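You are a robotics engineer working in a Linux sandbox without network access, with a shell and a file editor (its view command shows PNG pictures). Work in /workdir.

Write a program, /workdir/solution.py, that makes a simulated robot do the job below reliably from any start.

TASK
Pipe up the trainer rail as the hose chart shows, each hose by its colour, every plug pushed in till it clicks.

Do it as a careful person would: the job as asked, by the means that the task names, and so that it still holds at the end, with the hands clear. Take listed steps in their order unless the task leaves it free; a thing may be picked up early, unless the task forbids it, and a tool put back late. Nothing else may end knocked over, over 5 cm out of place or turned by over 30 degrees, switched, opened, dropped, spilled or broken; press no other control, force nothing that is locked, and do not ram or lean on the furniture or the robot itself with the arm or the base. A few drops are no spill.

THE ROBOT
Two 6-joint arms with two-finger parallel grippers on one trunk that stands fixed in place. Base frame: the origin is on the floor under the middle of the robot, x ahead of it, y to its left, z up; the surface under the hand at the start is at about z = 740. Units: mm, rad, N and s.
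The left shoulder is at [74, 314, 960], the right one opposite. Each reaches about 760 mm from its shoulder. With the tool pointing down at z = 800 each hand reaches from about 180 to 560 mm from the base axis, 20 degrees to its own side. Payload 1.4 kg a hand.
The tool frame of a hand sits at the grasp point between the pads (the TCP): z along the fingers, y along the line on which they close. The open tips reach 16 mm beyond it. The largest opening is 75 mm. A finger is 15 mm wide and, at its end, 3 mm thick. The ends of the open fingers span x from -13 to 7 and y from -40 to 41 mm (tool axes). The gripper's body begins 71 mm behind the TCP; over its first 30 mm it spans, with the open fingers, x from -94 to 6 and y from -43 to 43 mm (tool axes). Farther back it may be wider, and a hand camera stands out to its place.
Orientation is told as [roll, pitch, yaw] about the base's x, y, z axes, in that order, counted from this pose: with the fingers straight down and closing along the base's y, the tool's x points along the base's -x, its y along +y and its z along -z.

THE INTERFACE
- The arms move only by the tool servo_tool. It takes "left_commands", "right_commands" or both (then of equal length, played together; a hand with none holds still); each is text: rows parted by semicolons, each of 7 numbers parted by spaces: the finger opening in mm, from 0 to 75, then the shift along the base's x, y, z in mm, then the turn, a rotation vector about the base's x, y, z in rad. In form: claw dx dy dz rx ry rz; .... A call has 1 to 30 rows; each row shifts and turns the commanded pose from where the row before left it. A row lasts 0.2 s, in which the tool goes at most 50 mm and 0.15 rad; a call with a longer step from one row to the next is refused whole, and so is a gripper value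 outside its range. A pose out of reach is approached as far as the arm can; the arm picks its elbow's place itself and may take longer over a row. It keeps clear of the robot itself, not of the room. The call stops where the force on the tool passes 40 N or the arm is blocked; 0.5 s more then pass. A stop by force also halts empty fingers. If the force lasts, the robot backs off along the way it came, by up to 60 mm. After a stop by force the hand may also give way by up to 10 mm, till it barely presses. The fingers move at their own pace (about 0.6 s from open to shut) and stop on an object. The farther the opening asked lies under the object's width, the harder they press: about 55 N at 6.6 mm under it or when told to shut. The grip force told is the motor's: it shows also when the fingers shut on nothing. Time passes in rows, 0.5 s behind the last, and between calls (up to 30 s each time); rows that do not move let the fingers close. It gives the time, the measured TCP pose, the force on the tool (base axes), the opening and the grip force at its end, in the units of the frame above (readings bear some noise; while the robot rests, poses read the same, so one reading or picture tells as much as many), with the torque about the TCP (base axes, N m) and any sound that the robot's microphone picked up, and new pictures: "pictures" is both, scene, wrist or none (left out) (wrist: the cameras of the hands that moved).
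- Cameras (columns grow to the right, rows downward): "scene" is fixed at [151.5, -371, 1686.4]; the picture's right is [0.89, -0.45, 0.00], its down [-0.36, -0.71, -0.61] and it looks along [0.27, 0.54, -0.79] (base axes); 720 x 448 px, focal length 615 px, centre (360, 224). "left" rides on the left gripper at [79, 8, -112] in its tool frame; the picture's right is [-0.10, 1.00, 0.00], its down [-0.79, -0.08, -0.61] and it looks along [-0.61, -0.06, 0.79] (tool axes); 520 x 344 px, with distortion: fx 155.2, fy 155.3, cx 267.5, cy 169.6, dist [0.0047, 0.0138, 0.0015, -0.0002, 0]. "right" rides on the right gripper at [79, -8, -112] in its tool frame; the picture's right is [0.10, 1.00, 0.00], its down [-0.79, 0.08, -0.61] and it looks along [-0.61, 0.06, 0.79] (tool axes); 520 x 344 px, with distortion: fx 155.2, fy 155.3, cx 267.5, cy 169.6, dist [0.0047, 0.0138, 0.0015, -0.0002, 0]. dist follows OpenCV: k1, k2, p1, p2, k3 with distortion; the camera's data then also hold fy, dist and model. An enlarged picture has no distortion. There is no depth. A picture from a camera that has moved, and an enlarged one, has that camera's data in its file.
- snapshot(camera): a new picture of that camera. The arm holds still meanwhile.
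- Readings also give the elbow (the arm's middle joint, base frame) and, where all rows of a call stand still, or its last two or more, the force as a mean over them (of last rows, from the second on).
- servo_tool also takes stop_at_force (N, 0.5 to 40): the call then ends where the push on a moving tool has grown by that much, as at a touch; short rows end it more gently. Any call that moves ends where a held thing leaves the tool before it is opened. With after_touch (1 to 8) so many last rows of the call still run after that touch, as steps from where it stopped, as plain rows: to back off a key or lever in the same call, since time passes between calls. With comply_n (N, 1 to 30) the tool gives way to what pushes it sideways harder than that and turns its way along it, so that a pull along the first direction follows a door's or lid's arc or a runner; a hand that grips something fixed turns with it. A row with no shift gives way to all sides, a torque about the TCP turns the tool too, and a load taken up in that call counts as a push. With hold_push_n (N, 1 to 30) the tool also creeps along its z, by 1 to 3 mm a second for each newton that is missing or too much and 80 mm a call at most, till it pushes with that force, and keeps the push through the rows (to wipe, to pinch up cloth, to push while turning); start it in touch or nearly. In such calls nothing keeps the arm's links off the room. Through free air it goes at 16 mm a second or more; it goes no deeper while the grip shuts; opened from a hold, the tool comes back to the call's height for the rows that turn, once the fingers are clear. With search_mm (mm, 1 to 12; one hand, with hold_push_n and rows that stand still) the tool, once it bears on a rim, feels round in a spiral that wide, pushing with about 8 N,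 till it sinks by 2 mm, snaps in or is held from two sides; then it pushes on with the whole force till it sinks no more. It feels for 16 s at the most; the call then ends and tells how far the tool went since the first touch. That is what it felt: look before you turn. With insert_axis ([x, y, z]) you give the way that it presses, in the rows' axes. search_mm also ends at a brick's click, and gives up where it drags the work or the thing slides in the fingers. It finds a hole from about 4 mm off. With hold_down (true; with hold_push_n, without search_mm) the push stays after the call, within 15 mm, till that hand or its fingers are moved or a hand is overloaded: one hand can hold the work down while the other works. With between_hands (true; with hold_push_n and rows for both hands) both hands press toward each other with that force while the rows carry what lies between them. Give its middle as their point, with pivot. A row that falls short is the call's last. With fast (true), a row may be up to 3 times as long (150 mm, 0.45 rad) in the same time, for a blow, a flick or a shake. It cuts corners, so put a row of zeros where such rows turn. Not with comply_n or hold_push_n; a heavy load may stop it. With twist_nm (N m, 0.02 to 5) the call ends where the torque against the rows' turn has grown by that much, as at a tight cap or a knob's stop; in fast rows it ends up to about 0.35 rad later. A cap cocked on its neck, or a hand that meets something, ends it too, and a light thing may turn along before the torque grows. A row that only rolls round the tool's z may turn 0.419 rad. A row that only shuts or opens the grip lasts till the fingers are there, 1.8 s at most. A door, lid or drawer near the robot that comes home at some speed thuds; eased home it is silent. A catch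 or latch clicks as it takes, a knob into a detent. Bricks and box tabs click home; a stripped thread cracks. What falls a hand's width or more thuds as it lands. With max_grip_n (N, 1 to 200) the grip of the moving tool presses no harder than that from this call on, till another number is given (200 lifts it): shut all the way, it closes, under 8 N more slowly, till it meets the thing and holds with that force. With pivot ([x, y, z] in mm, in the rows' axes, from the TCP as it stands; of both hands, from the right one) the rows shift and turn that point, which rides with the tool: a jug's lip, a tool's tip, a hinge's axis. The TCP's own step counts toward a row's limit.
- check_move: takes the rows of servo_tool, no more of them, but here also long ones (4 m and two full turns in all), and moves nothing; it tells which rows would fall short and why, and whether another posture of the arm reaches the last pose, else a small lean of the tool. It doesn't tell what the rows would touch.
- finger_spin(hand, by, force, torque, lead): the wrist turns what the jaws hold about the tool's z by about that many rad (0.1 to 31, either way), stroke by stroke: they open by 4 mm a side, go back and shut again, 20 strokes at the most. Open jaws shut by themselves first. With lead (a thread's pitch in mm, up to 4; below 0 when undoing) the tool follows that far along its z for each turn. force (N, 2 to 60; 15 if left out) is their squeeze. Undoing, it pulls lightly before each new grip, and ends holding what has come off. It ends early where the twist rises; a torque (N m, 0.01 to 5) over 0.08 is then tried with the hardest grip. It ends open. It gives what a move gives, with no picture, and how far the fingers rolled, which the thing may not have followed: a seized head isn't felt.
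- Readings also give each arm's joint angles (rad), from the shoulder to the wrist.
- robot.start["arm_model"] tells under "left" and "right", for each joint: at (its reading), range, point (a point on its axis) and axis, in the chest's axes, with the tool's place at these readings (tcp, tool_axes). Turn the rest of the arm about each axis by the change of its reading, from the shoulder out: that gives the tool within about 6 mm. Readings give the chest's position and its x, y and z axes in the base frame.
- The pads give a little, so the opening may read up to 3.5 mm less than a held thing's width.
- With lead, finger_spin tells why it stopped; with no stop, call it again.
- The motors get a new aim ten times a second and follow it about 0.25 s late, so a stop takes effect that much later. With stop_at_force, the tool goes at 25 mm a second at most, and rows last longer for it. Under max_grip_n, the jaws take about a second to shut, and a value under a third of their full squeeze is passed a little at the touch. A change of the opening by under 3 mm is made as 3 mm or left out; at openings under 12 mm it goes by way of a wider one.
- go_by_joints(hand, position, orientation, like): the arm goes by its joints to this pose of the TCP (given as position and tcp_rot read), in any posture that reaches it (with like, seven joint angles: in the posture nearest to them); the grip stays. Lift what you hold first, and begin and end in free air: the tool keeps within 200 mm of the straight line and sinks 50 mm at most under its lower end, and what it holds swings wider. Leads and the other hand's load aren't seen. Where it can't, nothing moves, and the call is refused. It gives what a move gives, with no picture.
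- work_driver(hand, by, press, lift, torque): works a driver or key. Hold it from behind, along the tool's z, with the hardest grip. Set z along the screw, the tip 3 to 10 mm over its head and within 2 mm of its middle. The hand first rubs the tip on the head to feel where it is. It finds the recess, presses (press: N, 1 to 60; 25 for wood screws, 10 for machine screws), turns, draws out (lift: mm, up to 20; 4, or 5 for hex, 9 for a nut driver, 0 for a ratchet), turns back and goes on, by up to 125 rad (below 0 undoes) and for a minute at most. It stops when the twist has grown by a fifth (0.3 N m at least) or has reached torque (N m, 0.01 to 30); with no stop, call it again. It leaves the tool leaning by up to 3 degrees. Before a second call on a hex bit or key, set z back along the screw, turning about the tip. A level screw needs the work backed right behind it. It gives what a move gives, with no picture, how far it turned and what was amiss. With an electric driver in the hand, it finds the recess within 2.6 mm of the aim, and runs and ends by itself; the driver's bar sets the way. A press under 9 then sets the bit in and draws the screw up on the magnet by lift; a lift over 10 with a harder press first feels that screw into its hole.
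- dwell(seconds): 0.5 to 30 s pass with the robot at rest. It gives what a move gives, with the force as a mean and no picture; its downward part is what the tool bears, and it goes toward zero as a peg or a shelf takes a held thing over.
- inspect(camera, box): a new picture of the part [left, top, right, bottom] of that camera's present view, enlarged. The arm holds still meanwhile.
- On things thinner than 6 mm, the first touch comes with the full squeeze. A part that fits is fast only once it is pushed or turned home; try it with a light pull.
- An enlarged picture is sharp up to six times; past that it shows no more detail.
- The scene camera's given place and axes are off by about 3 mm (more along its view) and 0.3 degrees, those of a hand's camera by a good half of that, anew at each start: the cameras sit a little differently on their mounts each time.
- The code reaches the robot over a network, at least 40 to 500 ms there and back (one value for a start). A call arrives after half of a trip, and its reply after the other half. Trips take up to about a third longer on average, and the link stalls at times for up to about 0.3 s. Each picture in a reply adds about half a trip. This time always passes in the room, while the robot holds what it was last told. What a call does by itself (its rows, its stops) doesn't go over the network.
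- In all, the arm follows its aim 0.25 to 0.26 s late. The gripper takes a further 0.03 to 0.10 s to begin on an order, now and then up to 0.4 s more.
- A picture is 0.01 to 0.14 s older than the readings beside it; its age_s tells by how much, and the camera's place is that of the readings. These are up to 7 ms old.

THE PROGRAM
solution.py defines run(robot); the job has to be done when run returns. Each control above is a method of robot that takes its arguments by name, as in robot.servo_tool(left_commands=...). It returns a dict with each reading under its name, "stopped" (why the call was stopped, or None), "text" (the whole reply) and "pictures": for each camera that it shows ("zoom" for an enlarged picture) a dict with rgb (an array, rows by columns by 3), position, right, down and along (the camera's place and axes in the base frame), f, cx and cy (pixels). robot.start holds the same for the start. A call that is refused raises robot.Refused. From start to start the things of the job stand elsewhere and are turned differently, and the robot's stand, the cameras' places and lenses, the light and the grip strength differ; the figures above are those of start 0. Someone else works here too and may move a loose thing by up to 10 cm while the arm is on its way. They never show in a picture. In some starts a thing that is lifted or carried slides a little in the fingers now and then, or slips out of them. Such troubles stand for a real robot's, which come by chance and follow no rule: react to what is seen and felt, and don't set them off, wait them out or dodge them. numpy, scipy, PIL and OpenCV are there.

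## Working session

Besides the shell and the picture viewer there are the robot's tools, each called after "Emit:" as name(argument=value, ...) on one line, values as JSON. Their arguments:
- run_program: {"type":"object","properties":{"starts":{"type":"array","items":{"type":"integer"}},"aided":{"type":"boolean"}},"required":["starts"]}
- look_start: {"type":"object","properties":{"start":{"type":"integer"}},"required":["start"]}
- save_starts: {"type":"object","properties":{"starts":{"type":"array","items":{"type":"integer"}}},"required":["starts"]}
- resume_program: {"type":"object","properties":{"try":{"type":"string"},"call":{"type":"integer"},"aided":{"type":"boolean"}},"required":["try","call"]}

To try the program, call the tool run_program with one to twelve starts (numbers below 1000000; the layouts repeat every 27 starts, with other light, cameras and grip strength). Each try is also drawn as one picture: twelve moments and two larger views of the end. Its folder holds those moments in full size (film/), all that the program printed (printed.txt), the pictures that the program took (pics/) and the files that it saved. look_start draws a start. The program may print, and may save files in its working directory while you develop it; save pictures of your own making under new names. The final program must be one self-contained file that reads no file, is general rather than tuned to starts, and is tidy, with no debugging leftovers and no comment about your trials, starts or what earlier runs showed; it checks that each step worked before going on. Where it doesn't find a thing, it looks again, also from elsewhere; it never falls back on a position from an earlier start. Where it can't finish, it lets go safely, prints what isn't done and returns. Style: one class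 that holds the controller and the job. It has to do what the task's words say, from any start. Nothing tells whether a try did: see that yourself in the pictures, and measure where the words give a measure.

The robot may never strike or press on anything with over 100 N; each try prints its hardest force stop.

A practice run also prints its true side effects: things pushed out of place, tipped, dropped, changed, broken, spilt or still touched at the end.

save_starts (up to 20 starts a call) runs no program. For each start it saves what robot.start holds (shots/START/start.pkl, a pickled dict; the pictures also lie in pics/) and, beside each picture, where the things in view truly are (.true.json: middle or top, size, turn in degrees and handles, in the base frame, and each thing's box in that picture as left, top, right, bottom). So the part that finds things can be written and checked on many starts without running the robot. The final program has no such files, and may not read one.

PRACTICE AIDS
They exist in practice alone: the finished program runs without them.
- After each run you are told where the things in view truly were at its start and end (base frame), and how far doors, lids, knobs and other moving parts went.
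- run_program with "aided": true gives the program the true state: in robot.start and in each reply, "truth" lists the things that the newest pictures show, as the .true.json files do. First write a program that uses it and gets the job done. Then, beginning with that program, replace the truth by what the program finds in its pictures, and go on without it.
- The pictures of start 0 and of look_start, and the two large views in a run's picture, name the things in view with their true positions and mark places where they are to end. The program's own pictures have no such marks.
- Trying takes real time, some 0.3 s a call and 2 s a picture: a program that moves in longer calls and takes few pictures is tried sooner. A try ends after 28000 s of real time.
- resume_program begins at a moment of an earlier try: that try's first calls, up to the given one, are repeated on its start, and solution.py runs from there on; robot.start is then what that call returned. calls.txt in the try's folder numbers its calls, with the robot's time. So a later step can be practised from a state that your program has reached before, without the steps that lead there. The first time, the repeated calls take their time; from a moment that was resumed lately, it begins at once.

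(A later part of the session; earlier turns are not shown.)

```bash
cd /workdir; sed -n 1,520p dev/sol.py
```

```text
"""Pipe up the trainer rail as its hose chart shows.

Everything is reckoned in the rail's frame: the origin lies on the table under the mouth of the
supply port, X points into the ports, Y to the left and Z up. Lengths are in mm, angles in rad.
A plug's frame sits in the middle of its coloured body, with X toward its tip.
"""
import heapq
import itertools

import cv2
import numpy as np
from scipy.spatial.transform import Rotation

X, Y, Z = np.eye(3)
DOWN = np.diag([-1.0, 1.0, -1.0])
HANDS = ("left", "right")
JOINTS = [0, 1, 3, 4, 5, 6]
STIFFNESS = np.array([80.0, 80, 80, 10, 10, 10])
JOINT_MARGIN = np.array([0.1, 0.1, 0.55, 0.08, 0.35, 0.08])

# The hose chart, from left to right: port, its place along the rail, colour of its hose.
CHART = (("supply OUT", 0, "red"), ("valve P", -100, "red"), ("valve A", -150, "blue"),
         ("valve B", -200, "yellow"), ("throttle 1 IN", -280, "blue"), ("throttle 1 OUT", -330, "green"),
         ("throttle 2 IN", -400, "yellow"), ("throttle 2 OUT", -450, "black"),
         ("cylinder REAR", -530, "green"), ("cylinder FRONT", -650, "black"))
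COLOURS = ("red", "blue", "yellow", "green", "black")
TABLE_Z, TABLE_EDGE, ROOM, PORT_Z = 740.0, -243.0, (-870.0, 232.0), 42.0
PORTS = np.array([[0.0, y, PORT_Z] for _, y, _ in CHART])
ZONES = {colour: sorted(y for _, y, wanted in CHART if wanted == colour) for colour in COLOURS}

# The part of the table on which hoses may lie, mapped by the millimetre, and the places from which it is seen.
MAP_X, MAP_Y = np.mgrid[45:-260:-1.0, 255:-905:-1.0]
MAP_POINTS = np.stack([MAP_X, MAP_Y, 0 * MAP_X], -1)
BARE, UNSEEN = -1, -2
STATIONS = np.linspace(175, -840, 8)
VIEWPOINTS = ((-185, 0, 165, 0.15), (-160, 45, 150, 0.1), (-200, -45, 130, 0.2))

PLUG_RADIUS, PLUG_TIP, PLUG_TAIL = 7.6, 32.0, 20.0
HOSE_LENGTH, LAID_WIDTH, STEP = 312.0, 110.0, 5.0
LATCHED, TIGHT, HOME = 11.5, 13.7, 15.0
CARRY_Z, SAFE_Z, HOVER, SNAG = 68.0, 115.0, 45.0, 18.0
OPEN, AJAR, SHUT = 75.0, 27.0, 0.0
TRUNK_RADIUS, STAND_FRONT, STAND_TOP = 130.0, 176.0, 864.0

# How far the hand may lean forward when it fits a plug, when it only shifts one, and when it takes a hose.
PITCHES = (0.5, 0.62, 0.38, 0.72)
SHIFT_PITCHES = PITCHES + (0.2, -0.12)
HOSE_PITCHES = (0.15, 0.45, -0.12)

# The hand's way down that lays a hanging hose in a U with its plugs toward the rail, held by its middle or by a plug.
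DESCENT_BY_MIDDLE = np.array([(-65 - 160 * np.sin(a), 0, 22 + 182 * np.cos(a)) for a in np.linspace(0, np.pi / 2, 6)])
DESCENT_BY_PLUG = np.array([(-15, -48, 375), (-15, -48, 338), (-80, -48, 305), (-135, -48, 240), (-145, -25, 160),
                            (-120, 25, 80), (-100, 52, 23)])

# The pushes tried in turn: force into the port, force upward, and how far the plug is swayed round its axis.
PUSHES = ((21, -4, 0), (21, -4, 0.04), (22, -2, 0.08), (23, -5, 0.05), (23, 0, 0.11), (24, -3, 0.03))
NOSE_DOWN = 0.02

# Where the tip is aimed in turn till it finds the hole: aside and up from the port's middle.
PECKS = ((0, 0),) * 5 + ((0, 2), (0, -2), (2, 0), (-2, 0), (0, 4), (0, 0), (0, -4), (0, 0))
EASY, MAX_JOBS = 30.0, 45

# Poses of the left hand (x, y, z in the base frame, yaw, pitch) from which it learns its errors.
CALIBRATION = ((330, 150, 950, 0, 0.5), (360, 60, 900, -0.4, 0.35), (370, 330, 880, -0.5, 0.5),
               (380, 150, 860, 0.4, 0.6), (340, 100, 900, 0, 0.4), (350, 230, 920, -0.3, 0.5), (320, 50, 870, 0.2, 0.5))

# What is unknown of an arm, as standard deviations: joint offsets, tilt and shift of its foot,
# sag under gravity, shift and turn of its camera, and the play that changes from move to move.
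ARM_SD = np.r_[[0.03] * 6, [0.012] * 2, [1.0] * 3, [0.002, 0.002, 0.008, 0.008], [1.5] * 3, [0.003] * 3, [0.003] * 6]
PLAY = slice(21, 27)


# ---------------------------------------------------------------- geometry

def turn(vector):
    return cv2.Rodrigues(np.asarray(vector, float))[0]


def pose(rotation=np.eye(3), position=(0, 0, 0)):
    out = np.eye(4)
    out[:3, :3], out[:3, 3] = rotation, position
    return out


def about(vector, point):
    rotation = turn(vector)
    return pose(rotation, point - rotation @ point)


def apply(frame, points):
    return np.asarray(points, float) @ frame[:3, :3].T + frame[:3, 3]


def shifted(frame, offset):
    return pose(position=offset) @ frame


def at_height(frame, z):
    return shifted(frame, Z * (z - frame[2, 3]))


def gap_between(a, b):
    """The shift and the turn that take frame a to frame b."""
    return np.r_[b[:3, 3] - a[:3, 3], Rotation.from_matrix(b[:3, :3] @ a[:3, :3].T).as_rotvec()]


def distance(a, b):
    return np.linalg.norm(a[:3, 3] - b[:3, 3])


def stepped(frame, step):
    return pose(turn(step[3:]) @ frame[:3, :3], frame[:3, 3] + step[:3])


def unit(vector):
    return vector / np.maximum(np.linalg.norm(vector, axis=-1, keepdims=True), 1e-9)


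def squared_up(axes):
    """The rotation nearest to these three rounded axes."""
    u, _, vt = np.linalg.svd(np.array(axes, float).T)
    return u @ vt


def heading(frame):
    return np.arctan2(frame[1, 0], frame[0, 0])


def cheapest(jobs):
    return sorted(jobs, key=lambda job: job["cost"])


def lying(x, y, yaw):
    return pose(turn(Z * yaw), (x, y, PLUG_RADIUS))


def in_port(port, depth_in, aside=(0, 0)):
    """The frame of a plug whose tip is that deep in a port."""
    return pose(position=PORTS[port] + (depth_in - PLUG_TIP, *aside))


def hand_turn(yaw, pitch):
    """A hand that points down, leans forward by pitch and faces along yaw."""
    return turn(Z * yaw) @ turn(-Y * pitch) @ DOWN


def grasp_pose(plug, pitch, along=0.0, backward=False):
    """The hand with its pads on the sides of a plug and its fingertips level with the plug's underside."""
    yaw = heading(plug) + np.pi * backward
    ahead, below = np.cos(pitch) + 11 * np.sin(pitch), 16 * np.cos(pitch) + 5 * abs(np.sin(pitch)) - PLUG_RADIUS
    return pose(hand_turn(yaw, pitch), apply(plug, X * along) + turn(Z * yaw) @ (-ahead, 0, below))


def carry_path(start, end, draw_back):
    """A plug's way: low out from under what covers it and away from the rail, then up, across and down."""
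    free = shifted(start, 6 * Z - draw_back * start[:3, 0])
    free = shifted(free, X * min(0, -65 - free[0, 3]))
    lifted, over = at_height(free, CARRY_Z), at_height(shifted(end, X * min(0, -70 - end[0, 3])), CARRY_Z)
    across = gap_between(lifted, over)
    count = 1 + int(np.linalg.norm(across[:3]) / 120)
    return [[free, lifted], *([stepped(lifted, across * (k + 1) / count)] for k in range(count)), [end]]


def flight_path(grasp, toward, descent, yaw, pitch, shoulder):
    """A hand's way with a hose: up till it hangs free, across, and down through the points of the descent."""
    def stand(x, y, z, yaw):
        outward = unit(np.array([x, y, 0]) - shoulder * [1, 1, 0])
        lean = turn(np.cross(outward, Z) * 0.0022 * z)
        return pose(lean @ hand_turn(yaw, pitch * (1 - z / top)), (x, y, z))

    (x0, y0), yaw0, y, top = grasp[:2, 3], heading(grasp @ pose(DOWN)), descent[0, 1], descent[0, 2] + 23
    y1, yaw1 = y0 + 90 * toward[1], np.clip(yaw0, -1.3, 1.3)
    rise = [shifted(grasp, 30 * Z), stand(min(x0 + 50 * toward[0], -110), y0 + 50 * toward[1], 0.55 * top, yaw0)]
    flight = [stand(-125, (y1 + y) / 2, top, (yaw1 + yaw) / 2), stand(-110, y, top, yaw)]
    *fall, landing = [stand(*point, yaw) for point in descent]
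    return [rise, [stand(-120, y1, top, yaw1)], flight, fall, [landing]]


def on_table(points):
    """Whether these points lie over the mapped table and not over the rail."""
    x, y = points[..., 0], points[..., 1]
    return ((x > MAP_X.min()) & (x < np.where((y > 75) | (y < -745), MAP_X.max(), -5))
            & (y > MAP_Y.min()) & (y < MAP_Y.max()))


def on_map(litter, points):
    cells = np.round([MAP_X[0, 0], MAP_Y[0, 0]] - points[..., :2]).astype(int)
    return litter[tuple(np.moveaxis(np.clip(cells, 0, np.array(MAP_X.shape) - 1), -1, 0))]


def shadow_of(port, place):
    """How much a plug in this port and its hose would be in the way of a plug lying at this place."""
    aside = abs(place[1] - PORTS[port, 1])
    return float(np.interp(place[0], (-135, -70), (0, 1)) * np.interp(aside, (24, 36), (1, 0)))


def loop_of(colour):
    """The half ellipse in which a fitted hose stands out from the rail, seen from above."""
    right, left = ZONES[colour]
    half, angles = (left - right) / 2, np.linspace(0, np.pi, 60)
    bulge = np.sqrt(2 * (HOSE_LENGTH / np.pi) ** 2 - half ** 2)
    return np.c_[HOME - PLUG_TIP - PLUG_TAIL - bulge * np.sin(angles), right + half + half * np.cos(angles)]


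def finger_points(opening, side):
    """Points all over one finger, in the tool's frame."""
    points = []
    for z in np.linspace(16, -62, 14):
        front = np.interp(z, (-62, -56, -32, 16), (-90, -90, -45, -6))
        thick = np.interp(z, (-58, 0, 16), (28, 7, 3))
        for x in np.linspace(5, front, 2 + int((5 - front) / 9)):
            points += [(x, side * opening / 2, z), (x, side * (opening / 2 + thick), z)]
    return np.array(points)


CAMERA_CORNERS = np.array(list(itertools.product((70, 102), (-22, 0, 22), (-138, -106))), float)


# ---------------------------------------------------------------- pictures

def project(view, points):
    local = (np.asarray(points, float) - view["pose"][:3, 3]) @ view["pose"][:3, :3]
    return local[..., :2] / np.maximum(local[..., 2:], 1.0) * view["f"] + view["centre"]


def depth(view, points):
    return (np.asarray(points, float) - view["pose"][:3, 3]) @ view["pose"][:3, 2]


def on_level(view, pixels, z):
    """Where the rays through these pixels meet the level z."""
    rays = np.c_[(pixels - view["centre"]) / view["f"], np.ones(len(pixels))] @ view["pose"][:3, :3].T
    return view["pose"][:3, 3] + rays * (z - view["pose"][2, 3]) / np.minimum(rays[:, 2:], -1e-3)


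def sample(image, pixels):
    grid = (pixels.reshape(len(pixels), -1, 2) - 0.5).astype(np.float32)
    values = cv2.remap(image, grid[..., 0], grid[..., 1], cv2.INTER_LINEAR)
    return values.reshape(pixels.shape[:-1] + image.shape[2:])


def in_picture(view, pixels, margin=4):
    return (pixels > margin).all(-1) & (pixels < np.array(view["rgb"].shape[1::-1]) - margin).all(-1)


def paint_out(view, points):
    """Mark the outline of these points as hiding what lies behind it."""
    hull = cv2.convexHull(np.clip(project(view, points), -5000, 5000).astype(np.float32))
    cv2.fillConvexPoly(view["hidden"], np.round(hull).astype(np.int32), 1.0)


def strongest(strength, offsets, span):
    """For each probe across an edge: the index of its best peak, and that peak's place."""
    best = np.clip((strength * np.exp(-0.5 * (offsets / span) ** 2)).argmax(1), 1, len(offsets) - 2)
    before, peak, after = (strength[np.arange(len(best)), best + k] for k in (-1, 0, 1))
    fine = np.clip(0.5 * (before - after) / np.minimum(before - 2 * peak + after, -1e-6), -1, 1)
    return best, offsets[best] + 0.5 * fine, (peak >= before) & (peak >= after)


def edge_slopes(view, points, across):
    """Pixels by which each point moves across its edge, for a mm along each axis."""
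    local = (points - view["pose"][:3, 3]) @ view["pose"][:3, :3]
    slope = np.c_[across, -(across * local[:, :2]).sum(1) / local[:, 2]] / local[:, 2:]
    return view["f"] * slope @ view["pose"][:3, :3].T


# ---------------------------------------------------------------- the rail in a picture

def rail_edges():
    """Points on the rail's light-to-dark edges (holes, labels, feet), the way to the dark side, and the edges' run."""
    points, normals, tangents = [], [], []

    def line(a, b, normal, step):
        a, b = np.array(a, float), np.array(b, float)
        count = max(2, int(np.linalg.norm(b - a) / step))
        for s in (np.arange(count) + 0.5) / count:
            points.append(a + s * (b - a))
            normals.append(normal)
            tangents.append(unit(b - a))

    for y in PORTS[:, 1]:
        for angle in np.arange(18) * np.pi / 9:
            out = np.array([0, np.cos(angle), np.sin(angle)])
            points.append(Y * y + 4.07 * out)
            normals.append(-out)
            tangents.append(np.cross(X, out))
        for s in (1, -1):
            line([14.25, y - 15, 21.9 + 6.6 * s], [14.25, y + 15, 21.9 + 6.6 * s], Z * s, 4)
            line([14.25, y + 17.1 * s, 17], [14.25, y + 17.1 * s, 27], Y * s, 2.5)
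    for y, half in ((0, 30.1), (-150, 45.1), (-305, 42.1), (-425, 42.1)):
        for s in (1, -1):
            line([28.7 + 8.1 * s, y - half + 2, 33.15], [28.7 + 8.1 * s, y + half - 2, 33.15], X * s, 6)
            line([22.5, y + half * s, 33.15], [34.5, y + half * s, 33.15], Y * s, 3)
    for y, half in ((0, 30), (-150, 74), (-305, 43), (-425, 43), (-530, 17), (-650, 17)):
        line([15.7, y - half, -26.85], [15.7, y + half, -26.85], Z, 6)
    return np.array(points) + Z * PORT_Z, np.array(normals), np.array(tangents)


EDGE_POINTS, EDGE_NORMALS, EDGE_TANGENTS = rail_edges()


def edges_in_view(view):
    pixels, far = project(view, EDGE_POINTS), depth(view, EDGE_POINTS)
    return (far > 30) & (far < 600) & in_picture(view, pixels, 6) & (sample(view["hidden"], pixels) == 0)


def match_edges(view, reach):
    """Rail edges in view: their points, the pixels where they are seen, and the way across them."""
    seen = edges_in_view(view)
    if not seen.any():
        return np.zeros((0, 3)), np.zeros((0, 2)), np.zeros((0, 2))
    points, pixels = EDGE_POINTS[seen], project(view, EDGE_POINTS[seen])
    along = unit(project(view, points + EDGE_TANGENTS[seen]) - pixels)
    across = along[:, ::-1] * [-1, 1]
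    across *= np.sign(((project(view, points + EDGE_NORMALS[seen]) - pixels) * across).sum(1))[:, None]
    span = reach * view["f"] / np.median(depth(view, points)) + 1.5
    offsets = np.arange(-span, span + 0.01, 0.5)
    probes = pixels[:, None] + offsets[None, :, None] * across[:, None]
    level = sum(sample(view["grey"], probes + s * along[:, None]) for s in (-1, 0, 1)) / 3
    fall = level[:, :-4] - level[:, 4:]
    best, shift, peaked = strongest(fall, offsets[2:-2], span)
    rows = np.arange(len(best))
    good = peaked & (fall[rows, best] > 10) & (level[rows, best] > 55)
    return points[good], (pixels + shift[:, None] * across)[good], across[good]


def find_rings(view):
    """Pixels that look like a port: a dark hole in a light ring."""
    ys, zs = np.meshgrid(np.arange(250.0, -900, -1), np.arange(130.0, -40, -1))
    plane = np.stack([0 * ys, ys, zs], -1)
    flat = sample(view["grey"], project(view, plane))
    radius = np.hypot(*np.mgrid[-7:8, -7:8])
    match = cv2.matchTemplate(flat, np.clip(radius - 3.5, 0, 1).astype(np.float32), cv2.TM_CCOEFF_NORMED,
                              mask=(radius < 7.3).astype(np.float32))
    match = np.nan_to_num(match, posinf=0, neginf=0)
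    contrast = (cv2.dilate(flat, np.ones((11, 11))) - cv2.erode(flat, np.ones((5, 5))))[7:-7, 7:-7]
    match[(contrast < 45) | (match > 1)] = 0
    return project(view, plane[7:-7, 7:-7][(match > 0.75) & (match == cv2.dilate(match, np.ones((9, 9))))])


def match_rings(view, _reach):
    rings = view["rings"]
    points = PORTS[np.linalg.norm(rings[:, None] - project(view, PORTS), axis=2).argmin(1)]
    return np.repeat(points, 2, 0), np.repeat(rings, 2, 0), np.tile(np.eye(2), (len(rings), 1))


def fit_camera(views, start, match, spread, rounds):
    """Move the views' common camera till the matched rail points fall on their pixels."""
    camera, weight = start, np.linalg.inv(spread)
    for reach in rounds:
        matches = [match(dict(view, pose=camera), reach) for view in views]
        for _ in range(4):
            rows, misses = [], []
            for view, (points, pixels, across) in zip(views, matches):
                view = dict(view, pose=camera)
                slope = edge_slopes(view, points, across)
                rows.append(np.c_[-slope, np.cross(slope, points - camera[:3, 3])])
                misses.append(((pixels - project(view, points)) * across).sum(1))
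            rows, misses = np.vstack(rows), np.concatenate(misses)
            trust = ((1 + (misses / (0.7 * reach)) ** 2) * (0.5 + 0.3 * reach)) ** -2
            information = rows.T @ (rows * trust[:, None])
            pull = rows.T @ (trust * misses) - weight @ gap_between(start, camera)
            camera = stepped(camera, np.linalg.solve(information + weight, pull))
    return camera, information, misses


def fit_rail(views, guesses, spread):
    """The best fit of the camera to the rail's edges from these guesses, with the counts of edge points."""
    fits = [fit_camera(views, guess, match_edges, spread, (3, 2, 1.2, 0.8, 0.8)) for guess in guesses]
    camera, information, misses = max(fits, key=lambda fit: (np.abs(fit[2]) < 0.6).sum())
    return dict(camera=camera, information=information, fitting=(np.abs(misses) < 0.6).sum(), matched=len(misses),
                expected=sum(edges_in_view(dict(view, pose=camera)).sum() for view in views))


def guess_camera(views, spread):
    """Camera poses under which the rings in view are ports, the likeliest first."""
    views, scored = [dict(view, rings=find_rings(view)) for view in views], []
    for tilt in (0, -0.05, 0.05, -0.1, 0.1):
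        start = stepped(views[0]["pose"], np.r_[0, 0, 0, Y * tilt])
        spots = np.vstack([on_level(dict(view, pose=start), view["rings"], PORT_Z) for view in views])
        for spot in spots[np.argsort(np.linalg.norm(spots - [0, start[1, 3], PORT_Z], axis=1))[:2]]:
            for port in PORTS[np.abs(PORTS[:, 1] - spot[1]) < 3 * np.sqrt(spread[1, 1]) + 40]:
                camera, _, misses = fit_camera(views, shifted(start, port - spot), match_rings, spread, (16, 8, 4, 2))
                scored.append(((np.hypot(*misses.reshape(-1, 2).T) < 2).sum(), camera))
    return [camera for count, camera in apart(scored, lambda entry: entry)[:4] if count >= 3]


# ---------------------------------------------------------------- plugs in a picture

def turned_part(sides, *sections):
    """Corners of a prism round the X axis, from (x, half width) pairs."""
    angles = (np.arange(sides) + 0.5) * 2 * np.pi / sides
    ring = np.stack([0 * angles, np.cos(angles), np.sin(angles)], 1) / np.cos(np.pi / sides)
    return np.vstack([X * x + half * ring for x, half in sections])


# Ferrule, body, nut and stem; only the body has the hose's colour.
PLUG_PARTS = ((turned_part(20, (-20, 4.2), (-12, 5.2)), False),
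              (turned_part(8, (-12, 6.5), (-10, PLUG_RADIUS), (12, PLUG_RADIUS)), True),
              (turned_part(8, (12, PLUG_RADIUS), (17, PLUG_RADIUS)), False),
              (turned_part(20, (17, 3.5), (30.7, 3.5), (PLUG_TIP, 2.4)), False))

# Spots on and round a lying plug: on its body, on its metal nose, beside it, on its ferrule, on its hose.
PLUG_SPOTS = ([(x, y, 7.6 - 0.4 * abs(y)) for x in (-8, -4, 0, 4, 8) for y in (-5, 0, 5)],
              [(16, 0, 7.6), (16, -4, 6), (16, 4, 6), (22, 0, 3.5), (27, 0, 2)],
              [(x, y, 0) for x in (-6, 0, 6) for y in (-13, 13)],
              [(-16, 0, 4.7)],
              [(-24, 0, 2), (-28, 0, 1), (-32, 0, 0)])


def tint(view, colour):
    """How well each pixel has a hose's colour, from 0 to 1, with the table top as the white balance."""
    if colour not in view["tints"]:
        light = np.log((view["soft"] + 8) / (view["table"] + 8))
        red, blue = light[..., 0] - light[..., 1], light[..., 2] - light[..., 1]
        dark = 1.5 * np.clip(blue, 0, 0.3) - light[..., :2].max(-1)
        margins = {"red": lambda: (red - 0.42) / 0.15,
                   "green": lambda: np.minimum((-red - 0.4) / 0.12, (0.3 - blue) / 0.15),
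                   "blue": lambda: (blue - 0.5) / 0.12,
                   "yellow": lambda: np.minimum((-blue - 0.45) / 0.12, (0.35 - np.abs(red)) / 0.1),
                   "black": lambda: np.minimum((dark - 0.86) / 0.13, (0.42 - np.hypot(red, blue)) / 0.08)}
        view["tints"][colour] = (0.5 + 0.5 * np.tanh(margins[colour]())).astype(np.float32)
    return view["tints"][colour]


def table_colour(view):
    """The colour of the bare table in this view; None if too little of it shows."""
    points = MAP_POINTS[::4, ::4].reshape(-1, 3)
    pixels = project(view, points[on_table(points) & (points[:, 0] > -235) & (depth(view, points) > 30)])
    pixels = pixels[in_picture(view, pixels)]
    if len(pixels) < 60:
        return None
    colours = sample(view["soft"], pixels)
    level = colours.min(1)
    return np.median(colours[level >= np.percentile(level, 45)], 0)


def hose_map(view, points):
    """For each point of a grid on the table, the index of the colour that lies on it, or BARE or UNSEEN."""
    pixels = project(view, points)
    tints = np.array([cv2.morphologyEx(sample(tint(view, colour), pixels), cv2.MORPH_OPEN, np.ones((3, 3)))
                      for colour in COLOURS])
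    seen = (sample(view["hidden"], pixels) == 0) & in_picture(view, pixels) & on_table(points)
    return np.where(seen & (points[..., 0] > TABLE_EDGE), np.where(tints.max(0) > 0.5, tints.argmax(0), BARE), UNSEEN)


def likeness(view, colour, rotations, places):
    """How much the picture looks like a plug, from 0 to 1, for each pair of rotation and place."""
    plain = tint(view, colour)
    width = 1 + 2 * int(2 * view["f"] / max(np.median(depth(view, places)), 50))
    shares = []
    for spots, image in zip(PLUG_SPOTS, [plain] * 4 + [cv2.dilate(plain, np.ones((width, width)))]):
        points = np.einsum("rij,sj->rsi", rotations, np.array(spots, float))[:, None] + places[None, :, None]
        shares.append(sample(image, project(view, points)).mean(-1))
    body, nose, beside, ferrule, hose = shares
    return body * (1 - nose) * (1 - 0.6 * beside) * (1 - 0.3 * ferrule) * (0.5 + 0.5 * hose)


def find_plugs(view, colour):
    """The plugs of a colour that lie on the table in this view, as (likeness, frame), the best first."""
    thickness = cv2.distanceTransform((tint(view, colour) > 0.5).astype(np.uint8), cv2.DIST_L2, 5)
    rows, columns = np.nonzero((thickness > 2) & (thickness == cv2.dilate(thickness, np.ones((5, 5)))))
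    spots = on_level(view, np.c_[columns, rows] + 0.5, PLUG_RADIUS)
    radius = thickness[rows, columns] * depth(view, spots) / view["f"]
    plausible = (radius > 4.4) & (radius < 16) & on_table(spots) & (view["hidden"][rows, columns] == 0)
    rotations = np.array([turn(Z * yaw) for yaw in np.arange(36) * np.pi / 18])
    nearby = np.array([(x, y, 0.0) for x in range(-8, 9, 2) for y in range(-8, 9, 2)])
    found, tried = [], []
    for spot in spots[plausible][np.argsort(-radius[plausible])]:
        if all(np.linalg.norm(spot - other) > 6 for other in tried) and len(tried) < 40:
            tried.append(spot)
            scores = likeness(view, colour, rotations, spot + nearby)
            r, p = np.unravel_index(scores.argmax(), scores.shape)
            found.append((scores[r, p], pose(rotations[r], spot + nearby[p])))
    return apart([entry for entry in found if entry[0] > 0.4], lambda entry: entry)


def apart(entries, score_and_frame):
    """The best-scoring entries of those whose frames nearly coincide."""
    kept = []
    for entry in sorted(entries, key=lambda entry: -score_and_frame(entry)[0]):
        place = score_and_frame(entry)[1][:3, 3]
        if all(np.linalg.norm(place - score_and_frame(other)[1][:3, 3]) > 14 for other in kept):
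            kept.append(entry)
    return kept


def body_border(view, plug):
    """Points on the border of a plug's coloured body as the camera sees it, and the way out of the colour."""
    eye = apply(np.linalg.inv(plug), view["pose"][:3, 3])[0]
    scale = view["f"] / max(depth(view, plug[:3, 3]), 30)
    shapes, points, normals = [], [], []
    for corners, coloured in sorted(PLUG_PARTS, key=lambda p: -abs(np.clip(eye, p[0][0, 0], p[0][-1, 0]) - eye)):
        pixels = project(view, apply(plug, corners))
        hull = cv2.convexHull(pixels.astype(np.float32), returnPoints=False)[:, 0]
        corners, pixels = corners[hull], pixels[hull]
        sides = np.roll(pixels, -1, 0) - pixels
        lengths = np.linalg.norm(sides, axis=1)
        starts = np.r_[0, np.cumsum(lengths)]
        marks = np.linspace(0, starts[-1], int(np.clip(starts[-1] / scale, 8, 150)), endpoint=False)
        side = np.minimum(np.searchsorted(starts, marks, "right") - 1, len(sides) - 1)
        share = ((marks - starts[side]) / np.maximum(lengths[side], 1e-9))[:, None]
        points.append(corners[side] * (1 - share) + np.roll(corners, -1, 0)[side] * share)
        normals.append(unit(sides[side])[:, ::-1] * [1, -1])
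        shapes.append((pixels, sides, coloured))
    points, normals = np.vstack(points), np.vstack(normals)
    pixels, colours = project(view, apply(plug, points)), []
    for offset in (-0.6, -0.05, 0.05, 0.6):
        colours.append(np.zeros(len(points), bool))
        for corners, sides, coloured in shapes:
            to = (pixels + offset * scale * normals)[:, None] - corners
            colours[-1][(sides[:, 0] * to[..., 1] - sides[:, 1] * to[..., 0] >= 0).all(1)] = coloured
    keep = (colours[0] == colours[1]) & (colours[1] != colours[2]) & (colours[2] == colours[3])
    return points[keep], (normals * np.where(colours[1], 1, -1)[:, None])[keep]


def fit_plug(view, colour, start, spread, rounds, held=False):
    """Move a plug's frame till its body's border fits the picture. Also gives the share of the border that fits."""
    plug, weight = start, np.linalg.inv(spread)
    for reach in rounds:
```

```bash
cd /workdir; sed -n 520,1040p dev/sol.py
```

```text
    for reach in rounds:
        points, across = body_border(view, plug)
        usable = (points[:, 0] < -8) | ((points[:, 0] > 11.9) & (np.abs(points[:, 1]) < 6)) | (not held)
        points, across = points[usable], across[usable]
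        if len(points) < 10:
            return start, 0.0
        pixels = project(view, apply(plug, points))
        scale = view["f"] / max(depth(view, plug[:3, 3]), 30)
        span = reach * scale + 3
        offsets = np.arange(-span, span + 0.01, 0.5)
        probes = pixels[:, None] + offsets[None, :, None] * across[:, None]
        rgb, coloured = sample(view["soft"], probes), sample(tint(view, colour), probes)
        fall = coloured[:, :-6] - coloured[:, 6:]
        strength = np.linalg.norm(rgb[:, 2:-4] - rgb[:, 4:-2], axis=2) * np.clip(fall, 0, 0.2)
        best, shift, _ = strongest(strength, offsets[3:-3], span)
        seen = (fall[np.arange(len(best)), best] > 0.2) & in_picture(view, pixels)
        pixels = pixels + shift[:, None] * across
        for _ in range(3):
            placed = apply(plug, points)
            slope = edge_slopes(view, placed, across) / scale
            rows = np.c_[slope, np.cross(placed - plug[:3, 3], slope)]
            misses = ((pixels - project(view, placed)) * across).sum(1) / scale
            trust = seen * ((1 + (misses / (0.7 * reach)) ** 2) * (0.1 + 0.3 * reach)) ** -2
            pull = rows.T @ (trust * misses) - weight @ gap_between(start, plug)
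            plug = stepped(plug, np.linalg.solve(rows.T @ (rows * trust[:, None]) + weight, pull))
    return plug, float(np.mean(seen & (np.abs(misses) < 0.25 + 0.5 / scale)))


def refit_plug(view, colour, frame, sd, starts, held=False):
    """The best fit near a frame, tried from several starts; sd and starts are in that frame's axes.

    A held plug shows too little of its border to tell its distance, so it is only moved across the line of sight.
    """
    local = dict(view, pose=np.linalg.inv(frame) @ view["pose"])
    spread = np.diag(np.square(sd))
    if held:
        sight = np.r_[unit(local["pose"][:3, 3]), 0, 0, 0]
        spread = np.linalg.inv(np.linalg.inv(spread) + 400 * np.outer(sight, sight))
    fits = [fit_plug(local, colour, start, spread, (2, 1, 0.5, 0.4), held) for start in starts]
    plug, share = max(fits, key=lambda fit: fit[1])
    return frame @ plug, share


def find_held_plug(view, colour, expected):
    """A plug between the fingers and the share of its border that fits. A slip needs clear evidence."""
    sd = (2.5, 1, 2.5, 0.02, 0.12, 0.03)
    fit = refit_plug(view, colour, expected, sd, [pose(position=Y * aside) for aside in (0, -1.5, 1.5)], held=True)
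    if fit[1] > 0.6:
        return fit
    starts = [pose(turn(Y * tilt), (0.45 * up, 0, 0.9 * up)) for up in (0, -3, 3) for tilt in (0, -0.2, 0.2)]
    slipped = refit_plug(view, colour, expected, sd, starts[1:], held=True)
    return slipped if slipped[1] > fit[1] + 0.1 else fit


def lying_plugs(view, colour):
    """The plugs of a colour on the table in this view, fitted, as dicts with a score from 0 to 1."""
    plugs = []
    for alike, frame in find_plugs(view, colour)[:6]:
        frame, share = refit_plug(view, colour, frame, (3, 3, 1.5, 0.05, 0.08, 0.2), [np.eye(4)])
        if alike * share > 0.27:
            plugs.append(dict(colour=colour, frame=frame, score=alike * share, reach=-PLUG_TAIL))
    return plugs


# ---------------------------------------------------------------- hoses on the map

def find_hose(view, colour, frame):
    """The frame of the short, free stretch of hose that lies nearest to this one in the view; None if there is none."""
    on, beside = ([(x, y, -4) for x in range(-9, 10, 3) for y in ys] for ys in ((-1.5, 0, 1.5), (-7, 7)))
    found = []
    for aside, yaw in itertools.product(np.arange(-16, 16.1, 0.5), np.arange(-0.42, 0.43, 0.07)):
        trial = frame @ pose(turn(Z * yaw), Y * aside)
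        hose, bare = (sample(tint(view, colour), project(view, apply(trial, spots))).mean() for spots in (on, beside))
        found.append((hose * (1 - bare) - 0.008 * abs(aside), trial))
    score, best = max(found, key=lambda entry: entry[0])
    return best if score > 0.4 else None


def trace(litter, colour, starts, length):
    """Follow a hose over the map from the best of these starts; rows of x, y and the way onward, every STEP mm."""
    match = np.where(litter == COLOURS.index(colour), 1, np.where(litter == BARE, 0, 0.45))
    match = cv2.GaussianBlur(match.astype(np.float32), (0, 0), 1.5)
    bends = np.array([-0.24, -0.14, -0.06, 0, 0.06, 0.14, 0.24])
    paths, scores = np.array(starts, float)[:, None], np.zeros(len(starts))
    for _ in range(int(length / STEP)):
        ways = (paths[:, -1, 2, None] + bends).ravel()
        places = np.repeat(paths[:, -1, :2], len(bends), 0) + STEP * np.c_[np.cos(ways), np.sin(ways)]
        totals = (scores[:, None] - 5 * bends ** 2).ravel() + on_map(match, places)
        order = np.argsort(-totals)
        distinct = np.unique(np.round(np.c_[places / 2.5, ways / 0.12])[order], axis=0, return_index=True)[1]
        kept = order[np.sort(distinct)[:400]]
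        paths, scores = np.concatenate([paths[kept // len(bends)], np.c_[places, ways][kept, None]], 1), totals[kept]
    lost = np.convolve(on_map(litter, paths[0]) < 0, np.ones(5), "full")[4:] >= 5
    return paths[0][:max(1, np.argmax(np.r_[lost, True]))]


# ---------------------------------------------------------------- the order of the work

def crowding(span, colour):
    """The cost of a loose hose that spans this stretch of the rail, for lying under or beside a fitted one."""
    right, left = ZONES[colour]
    return min(max(3 * (min(span[1], left + 34) - max(span[0], right - 34)), 0), 75)


def one_hand(start, end, limits, spare=0):
    """Whether one hand gets from start to end along the rail. Limits: how far across each hand can fit a plug."""
    return min(start + 45, end) - spare > limits[0] or max(start - 45, end) + spare < limits[1]


def trouble(colour, spans, covers, limits):
    """How much the other hoses would be in the way if this one were fitted now. Spans: where the loose ones lie."""
    (low, high), (right, left) = spans[colour], ZONES[colour]
    middle, goal = (low + high) / 2, (right + left) / 2
    first_plug, first_port, second_plug = (low, right, high) if middle > goal else (high, left, low)
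    dragged = sorted((second_plug, min(max(second_plug, left - 240), right + 240)))
    cost = 45 * (not one_hand(first_plug, first_port, limits))
    for other in set(COLOURS) - {colour}:
        a, b = spans.get(other, ZONES[other])
        if other in spans:
            cost += crowding((a, b), colour) + 12 * ((other, colour) in covers)
            cost += 60 * (min(middle, goal) < (a + b) / 2 < max(middle, goal))
        else:
            cost += 60 * (dragged[0] < b + 22 and dragged[1] > a - 22)
    return cost


def free_slots(colour, spans):
    """Places along the rail where this hose has room to lie, each with the room at its sides."""
    taken = sorted(tuple(spans.get(other, ZONES[other])) for other in COLOURS if other != colour)
    wishes = [y + aside for y in ZONES[colour] for aside in (-35, 35)] + list(ROOM)
    slots, edge = {}, ROOM[0]
    for low, high in taken + [(ROOM[1], ROOM[1])]:
        room = min(95, (low - edge) / 2)
        if room > 68:
            slots.update({round(min(max(wish, edge + room), low - room), -1): room for wish in wishes})
        edge = max(edge, high)
    return slots.items()


def disorder(spans):
    """How many hoses at least must change places before all lie in the order of their ports."""
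    middles, runs = [sum(spans.get(colour, ZONES[colour])) for colour in COLOURS], []
    for middle in middles:
        runs.append(1 + max([run for run, other in zip(runs, middles) if other > middle], default=0))
    return len(middles) - max(runs)


def first_step(spans, covers, limits, efforts):
    """The first step of the cheapest way to fit the loose hoses so that none is buried under another.

    A step is a colour and the slot that it is laid in, or None if it is fitted. Efforts: what is known of first steps.
    """
    def effort(colour, slot, steps):
        """A hose that is hard to take stays so until it or one that touches it has been moved."""
        if not steps:
            return efforts.get((colour, slot), EASY / 2)
        low, high = first_spans[colour]
        if any(first_spans[moved][0] < high + 15 and first_spans[moved][1] > low - 15 for moved, _ in steps):
            return 0
        known = [cost for step, cost in efforts.items() if step[0] == colour and (step[1] is None) == (slot is None)]
        return np.clip(min(known, default=0) - EASY / 2, 0, 80)

    queue, seen, count, first_spans = [(0, 0, 0, spans, covers, ())], set(), itertools.count(1), spans
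    while queue:
        _, _, cost, spans, covers, steps = heapq.heappop(queue)
        if not spans:
            return steps[0] if steps else None
        state = frozenset(spans.items())
        if state in seen and len(steps) > 1:
            continue
        seen.add(state)
        for colour, (low, high) in spans.items():
            rest = {other: span for other, span in spans.items() if other != colour}
            options = [(None, trouble(colour, spans, covers, limits), rest)]
            for slot, room in free_slots(colour, spans) if len(seen) < 3000 else ():
                laid = (slot - LAID_WIDTH / 2, slot + LAID_WIDTH / 2)
                if max(laid[0] - low, high - laid[1]) > 30 and one_hand((low + high) / 2, slot, limits, 45):
                    price = (25 + 35 * any(under == colour for _, under in covers) + 0.3 * (95 - room)
                             + sum(crowding(laid, other) for other in COLOURS if other not in spans)
                             + 0.01 * abs(slot - (low + high) / 2))
                    options.append((slot, price, {**rest, colour: laid}))
            for slot, price, after in options:
                total = cost + price + effort(colour, slot, steps)
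                heapq.heappush(queue, (total + 30 * disorder(after) + 2 * len(after), next(count), total, after,
                                       {pair for pair in covers if colour not in pair}, steps + ((colour, slot),)))
    return None


class HoseFitter:
    """The controller of the two arms, and the job. One hand works at a time while the other is parked."""

    def __init__(self, robot):
        self.robot, self.reading, self.sounds = robot, robot.start, ""
        self.chest = np.array(robot.start["chest position"], float)
        self.arms = robot.start["arm_model"]
        self.lens = {hand: robot.start["pictures"][hand] for hand in HANDS}
        self.mount = {hand: np.linalg.inv(self.read_tool(hand)) @ self.read_camera(self.lens[hand]) for hand in HANDS}
        self.aim = {hand: self.read_tool(hand) for hand in HANDS}
        self.hand, self.claw, self.trim = HANDS[0], OPEN, np.zeros(3)
        self.table_colour = {hand: np.array([150.0, 145, 100]) for hand in HANDS}

        # The rail's place and turn in the base frame and both arms' errors, with their covariance.
        self.errors = np.r_[520.0, 370.0, TABLE_Z, 0.0, np.zeros(2 * len(ARM_SD))]
        self.doubt = np.diag(np.r_[50.0, 150.0, 1.5, 0.05, ARM_SD, ARM_SD] ** 2)

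        self.held = None
        self.filled, self.pressed_again, self.searched = set(), set(), False
        self.sightings = {}
        self.litter = np.full(MAP_X.shape, UNSEEN)
        self.setbacks, self.shifts = [], []

    # ------------------------------------------------------------ where the hands are

    def read_tool(self, hand):
        rotation = Rotation.from_euler("xyz", self.reading[hand + "_tcp_rot"]).as_matrix()
        return pose(rotation @ DOWN, self.reading[hand + "_position"])

    @staticmethod
    def read_camera(picture):
        return pose(squared_up([picture["right"], picture["down"], picture["along"]]), picture["position"])

    def joints(self):
        return np.array(self.reading[self.hand + "_joint angles"])[JOINTS]

    def shoulder(self, hand):
        return self.chest + self.arms[hand]["point"][0]

    def chain(self, hand, angles):
        """The tool's pose at these joint angles, and each joint's axis and a point on it."""
        arm, frame, axes, points = self.arms[hand], pose(position=self.chest), [], []
        for j, angle in zip(JOINTS, angles):
            axis, point = np.array(arm["axis"][j]), np.array(arm["point"][j])
            axes.append(frame[:3, :3] @ axis)
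            points.append(apply(frame, point))
            frame = frame @ about(axis * (angle - arm["at"][j]), point)
        return frame @ pose(squared_up(arm["tool_axes"]), arm["tcp"]), np.array(axes), np.array(points)

    @staticmethod
    def share(hand):
        """Which of the errors belong to this arm."""
        return 4 + len(ARM_SD) * HANDS.index(hand) + np.arange(len(ARM_SD))

    def rail(self, errors=None):
        errors = self.errors if errors is None else errors
        return pose(turn(Z * errors[3]), errors[:3])

    def correction(self, hand, angles, errors=None):
        """The transform from a pose as the arm reads it to the true pose in the rail's frame."""
        own = (self.errors if errors is None else errors)[self.share(hand)]
        tool, axes, points = self.chain(hand, angles)
        masses = (((points[1] + points[2]) / 2, 2, 1.2), ((points[2] + points[3]) / 2, 3, 1.0),
                  (points[4], 4, 0.4), (points[5] + 40 * tool[:3, 2], 6, 0.8))
        load = np.zeros(6)
        for centre, count, mass in masses:
            lever = centre - points[:count]
            load[:count] += 0.00981 * mass * (lever[:, 0] * axes[:count, 1] - lever[:, 1] * axes[:count, 0])
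        bent = self.chain(hand, angles + own[:6] + own[PLAY] + load * np.r_[0, own[11:15], 0])[0]
        foot = shifted(about(np.r_[own[6:8], 0], points[0]), own[8:11])
        return np.linalg.inv(self.rail(errors)) @ foot @ bent @ np.linalg.inv(tool)

    def tool(self, errors=None):
        return self.correction(self.hand, self.joints(), errors) @ self.read_tool(self.hand)

    def camera(self, read, errors=None):
        own = (self.errors if errors is None else errors)[self.share(self.hand)]
        return self.correction(self.hand, self.joints(), errors) @ read @ pose(turn(own[18:21]), own[15:18])

    def solve(self, hand, target):
        """The joint angles and the reading at which the tool truly is at target, and whether it gets there."""
        low, high = np.array(self.arms[hand]["range"])[JOINTS].T
        angles = np.array([0, 0.5, 1.7, 0.5, 1.57, 0])
        for _ in range(3):
            wanted = np.linalg.inv(self.correction(hand, angles)) @ target
            for _ in range(15):
                tool, axes, points = self.chain(hand, angles)
                miss = gap_between(tool, wanted) * [1, 1, 1, 200, 200, 200]
                if np.linalg.norm(miss) < 0.3:
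                    break
                slopes = np.c_[np.cross(axes, tool[:3, 3] - points), 200 * axes].T
                step = np.linalg.solve(slopes.T @ slopes + 25 * np.eye(6), slopes.T @ miss)
                angles = np.clip(angles + step / max(1, np.abs(step).max() / 0.4),
                                 low + JOINT_MARGIN, high - JOINT_MARGIN)
        return angles, wanted, np.linalg.norm(miss) < 1

    def is_clear(self, tool):
        """Whether a hand at this pose keeps off the rail, the plugs in it, the table and the robot itself."""
        camera = apply(tool, CAMERA_CORNERS)
        points = np.vstack([camera] + [apply(tool, finger_points(AJAR, side)) for side in (1, -1)])
        x, y, z = points.T
        hits = (x > 3) & (z < 18) & (y < 74) & (y > -744)
        hits |= (x < TABLE_EDGE - 3) & (z < 1)
        hits |= (x > 10) & (z < 79) & (y < 40) & (y > -700)
        for port, place in enumerate(PORTS):
            hits |= (x > (-42 if port in self.filled else -3)) & (np.hypot(y - place[1], z - PORT_Z) < 11.5)
        x, y, z = apply(self.rail(), camera).T
        camera_hits = (camera[:, 2] < 15) | (np.hypot(x, y) < TRUNK_RADIUS) | ((x < STAND_FRONT) & (z < STAND_TOP))
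        return not (hits.any() or camera_hits.any())

    def strain(self, hand, port, pitch):
        """The cost of pushing a plug into a port with a nearly straight elbow."""
        angles, _, reached = self.solve(hand, grasp_pose(in_port(port, HOME), pitch))
        return 90 * max(0, 1.2 - angles[2]) if reached else 1000

    def range_of(self, hand):
        """Places along the rail at which this hand could fit a plug, beginning with the one before its shoulder."""
        own = apply(np.linalg.inv(self.rail()), self.shoulder(hand))[1]
        places = own - np.sign(self.shoulder(hand)[1]) * np.arange(300, 520, 15)
        return [own] + [y for y in places
                        if self.solve(hand, grasp_pose(shifted(in_port(0, HOME), Y * y), PITCHES[1]))[2]]

    def can_take(self, hand, *tools):
        return all(map(self.is_clear, tools)) and all(self.solve(hand, tool)[2] for tool in tools)

    # ------------------------------------------------------------ motion

    def servo(self, steps):
        """Play these rows; False if the arm was stopped or fell short."""
        hand = self.hand
        rows = "; ".join(" ".join("%.5f" % value for value in (self.claw, *step)) for step in steps)
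        self.reading = self.robot.servo_tool(**{hand + "_commands": rows})
        self.sounds += str(self.reading.get("heard", ""))
        arrived = not self.reading["stopped"] and "out of reach" not in self.reading["text"]
        for step in steps:
            self.aim[hand] = stepped(self.aim[hand], step)
        if not arrived:
            self.aim[hand] = self.read_tool(hand)
        play = self.share(hand)[PLAY]
        kept = 0.9 * np.exp(-np.abs(np.array(steps)[:, :3]).sum() / 60)
        self.errors[play] *= kept
        self.doubt[play] *= kept
        self.doubt[:, play] *= kept
        self.doubt[play, play] += (1 - kept ** 2) * ARM_SD[PLAY] ** 2
        return arrived

    def play(self, steps):
        return all(self.servo(steps[first:first + 30]) for first in range(0, len(steps), 30))

    def rows_through(self, aims, pace):
        """Rows of at most pace mm through these commanded poses."""
        steps = []
        for here, there in zip(aims, aims[1:]):
            whole = gap_between(here, there)
            count = 1 + int(max(np.linalg.norm(whole[:3]) / pace, np.linalg.norm(whole[3:]) / min(0.14, pace / 200)))
            steps += [whole / count] * count
        return steps

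    def aim_for(self, target):
        return shifted(self.solve(self.hand, target)[1], self.trim)

    def move(self, *targets, pace=40.0):
        """Take the tool through these true poses, ease in at the last and let the soft arm settle."""
        *steps, last = self.rows_through([self.aim[self.hand], *map(self.aim_for, targets)], pace)
        return self.play(steps + [share * last for share in (0.7, 0.3, 0, 0)])

    def arrive(self, target):
        """In free air: take the hand's resting pose for the commanded one where they differ, and make up the rest."""
        resting = self.read_tool(self.hand)
        if np.linalg.norm(gap_between(resting, self.aim[self.hand]) * [1, 1, 1, 120, 120, 120]) < 4:
            return True
        self.aim[self.hand] = resting
        return self.move(target)

    def travel(self, target):
        """Take the empty hand to a target, high over the hoses unless it is near. A stretched arm is drawn in first."""
        for _ in range(3):
            here, self.trim = self.tool(), np.zeros(3)
            low = [frame for frame in (here, target) if distance(here, target) > 25 and frame[2, 3] < SAFE_Z - 5]
            if self.move(*[at_height(frame, SAFE_Z) for frame in low], target) and self.arrive(target):
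                return True
            if "out of reach" not in self.reading["text"]:
                break
            self.play([np.r_[20 * unit(self.shoulder(self.hand) - self.read_tool(self.hand)[:3, 3]), 0, 0, 0]] * 2)
        return False

    def grip(self, opening):
        self.claw = opening
        self.servo([np.zeros(6)])
        return self.reading[self.hand + "_finger_gap"]

    def in_base(self, x, y, z, yaw, pitch):
        """A pose given in the base frame for the left hand, mirrored for the right one."""
        side = 1 if self.hand == "left" else -1
        return np.linalg.inv(self.rail()) @ pose(hand_turn(yaw * side, pitch), (x, y * side, z))

    def park(self):
        self.claw = OPEN
        self.travel(self.in_base(300, 470, 960, 0.3, 0.3))

    def use(self, hand):
        if hand != self.hand:
            self.park()
            self.hand = hand

    # ------------------------------------------------------------ seeing

    def look(self, point, width):
        """An enlarged picture of the hand's camera round a point, with the camera's true pose."""
        lens = self.lens[self.hand]
        size = np.array(lens["rgb"].shape[1::-1])
        wide = dict(pose=self.camera(self.read_tool(self.hand) @ self.mount[self.hand]), f=lens["f"],
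                    centre=np.array([lens["cx"], lens["cy"]]))
        half = size * width / size[0] / 2
        middle = np.clip(project(wide, point), half, size - half)
        reply = self.robot.inspect(camera=self.hand, box=[int(round(v)) for v in (*(middle - half), *(middle + half))])
        self.sounds += str(reply.get("heard", ""))
        picture = reply["pictures"]["zoom"]
        rgb, read = np.asarray(picture["rgb"], np.float32), self.read_camera(picture)
        soft = cv2.GaussianBlur(rgb, (0, 0), 0.7)
        view = dict(rgb=rgb, soft=soft, grey=soft[..., :2].mean(2), tints={}, hidden=np.zeros_like(soft[..., 0]),
                    read=read, pose=self.camera(read), f=picture["f"], centre=np.array([picture["cx"], picture["cy"]]))
        tool = self.tool()
        for side in (1, -1):
            paint_out(view, apply(tool, finger_points(self.reading[self.hand + "_finger_gap"], side)))
        for plug in [in_port(port, HOME) for port in self.filled] + ([tool @ self.held["frame"]] if self.held else []):
            if depth(view, plug[:3, 3]) > 60:
                for corners, _ in PLUG_PARTS:
                    paint_out(view, apply(plug, corners * [1, 1.2, 1.2]))
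        bare = table_colour(view)
        if bare is not None:
            self.table_colour[self.hand] = bare
        view["table"] = self.table_colour[self.hand]
        return view

    def slopes(self, frame_for):
        """How a frame that depends on the errors changes with each of them."""
        here, slopes = frame_for(self.errors), np.zeros((6, len(self.errors)))
        for k in (*range(4), *self.share(self.hand)):
            nudged = self.errors.copy()
            nudged[k] += 1e-4
            slopes[:, k] = gap_between(here, frame_for(nudged)) / 1e-4
        return slopes

    def update(self, slopes, miss, sd):
        """A Kalman step for readings that miss by that much and change with the errors by these slopes."""
        gain = self.doubt @ slopes.T @ np.linalg.inv(slopes @ self.doubt @ slopes.T + sd ** 2 * np.eye(len(miss)))
        self.errors, self.doubt = self.errors + gain @ miss, self.doubt - gain @ slopes @ self.doubt

    def trust_fingertips(self):
        """The arm's errors may turn the hand by degrees, but they shift its fingertips by millimetres only."""
        self.update(self.slopes(lambda errors: self.rail(errors) @ self.tool(errors))[:3], np.zeros(3), 5)

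    def trust_grip(self, view, plug):
        """A held plug lies midway between the fingers, which tells where the camera sits on the hand."""
        def in_tool(errors):
            return np.linalg.inv(self.tool(errors)) @ self.camera(view["read"], errors) @ in_camera

        in_camera = np.linalg.inv(view["pose"]) @ plug
        self.update(self.slopes(in_tool)[1:2], -in_tool(self.errors)[1:2, 3], 0.5)

    def learn(self, read, seen, information):
        """Update the errors from a camera pose that the rail's picture gave (an iterated Kalman step)."""
        noise = np.linalg.inv(information + 1e-6 * np.eye(6)) + np.diag([0.15] * 3 + [0.0005] * 3) ** 2
        before = self.errors.copy()
        for _ in range(2):
            slopes = self.slopes(lambda errors: self.camera(read, errors))
            gain = self.doubt @ slopes.T @ np.linalg.inv(slopes @ self.doubt @ slopes.T + noise)
            self.errors = before + gain @ (gap_between(self.camera(read), seen) + slopes @ (self.errors - before))
        self.doubt = self.doubt - gain @ slopes @ self.doubt
        self.doubt = (self.doubt + self.doubt.T) / 2

    def register(self, views, search=False):
        """Fit the camera to the rail in views taken from one place, and learn from it."""
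        read, start = views[0]["read"], views[0]["pose"]
        slopes = self.slopes(lambda errors: self.camera(read, errors))
        spread = slopes @ self.doubt @ slopes.T + np.diag([0.5] * 3 + [0.002] * 3) ** 2
        fit = fit_rail(views, [start] + (guess_camera(views, spread) if search else []), spread)
        if search:
            # The row of ports alone looks the same from all round it.
            tilts = 0.04 * np.array([0, -1, 1, -2, 2, -3, 3])
            fit = fit_rail(views, [about(Y * tilt, PORTS[0]) @ fit["camera"] for tilt in tilts], spread)
        elif fit["fitting"] < 0.5 * fit["expected"]:
            # Edges may lie farther off than the probes reach, but only a clearly better fit shows it.
            nudges = itertools.product([0], (0, -4.5, 4.5), (0, -3.5, 3.5, -7, 7))
            spread += np.diag([1.5] * 3 + [0.008] * 3) ** 2
            other = fit_rail(views, [shifted(start, nudge) for nudge in nudges], spread)
            fit = other if other["fitting"] > 1.5 * fit["fitting"] else fit
        least, of_matched, of_all = (100, 0.9, 0.55) if search else (20, 0.7, 0.4)
        found = fit["fitting"] > max(least, of_matched * fit["matched"], of_all * fit["expected"])
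        if found:
            self.learn(read, fit["camera"], fit["information"])
            for view in views:
                view["pose"] = self.camera(view["read"])
        return found

    def calibrate(self):
        """Find the rail and learn this arm's errors from several views of it; start over if they disagree."""
        self.travel(self.in_base(*CALIBRATION[0]))
        self.trust_fingertips()
        before = self.errors, self.doubt
        for stands in (CALIBRATION, CALIBRATION[::-1]):
            self.errors, self.doubt = before[0].copy(), before[1].copy()
            found = 0
            for stand in stands:
                self.travel(self.in_base(*stand))
                middle = np.clip(self.tool()[1, 3], -500, -150)
                found += self.register([self.look([0, middle + aside, 50], 170) for aside in (-170, 170)], search=True)
                if found == 4:
                    return True
        return found >= 2

    def survey(self, viewpoint):
        """Look at each stretch of the table that may have changed, for plugs and for where hoses lie."""
        x, aside, z, pitch = viewpoint
        for station in STATIONS[::1 if self.hand == "left" else -1]:
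            stand = pose(hand_turn(0, pitch), (x, station + aside, z))
            hands = [] if station in self.sightings else [hand for hand in HANDS if self.solve(hand, stand)[2]]
            if not hands:
                continue
            self.use(self.hand if self.hand in hands else hands[0])
            self.claw = OPEN
            self.travel(stand)
            view = self.look([-140, station, 0], 260)
            self.register([view])
            self.sightings[station] = [plug for colour in COLOURS for plug in lying_plugs(view, colour)
                                       if abs(plug["frame"][1, 3] - station) < 110]
            strip = np.abs(MAP_Y[0, :, None] - STATIONS).argmin(1) == list(STATIONS).index(station)
            self.litter[:, strip] = hose_map(view, MAP_POINTS[:, strip] + 4 * Z)
        self.map_plugs()

    def map_plugs(self):
        """Enter the loose plugs' metal parts in the map, in the colour of their hose."""
```

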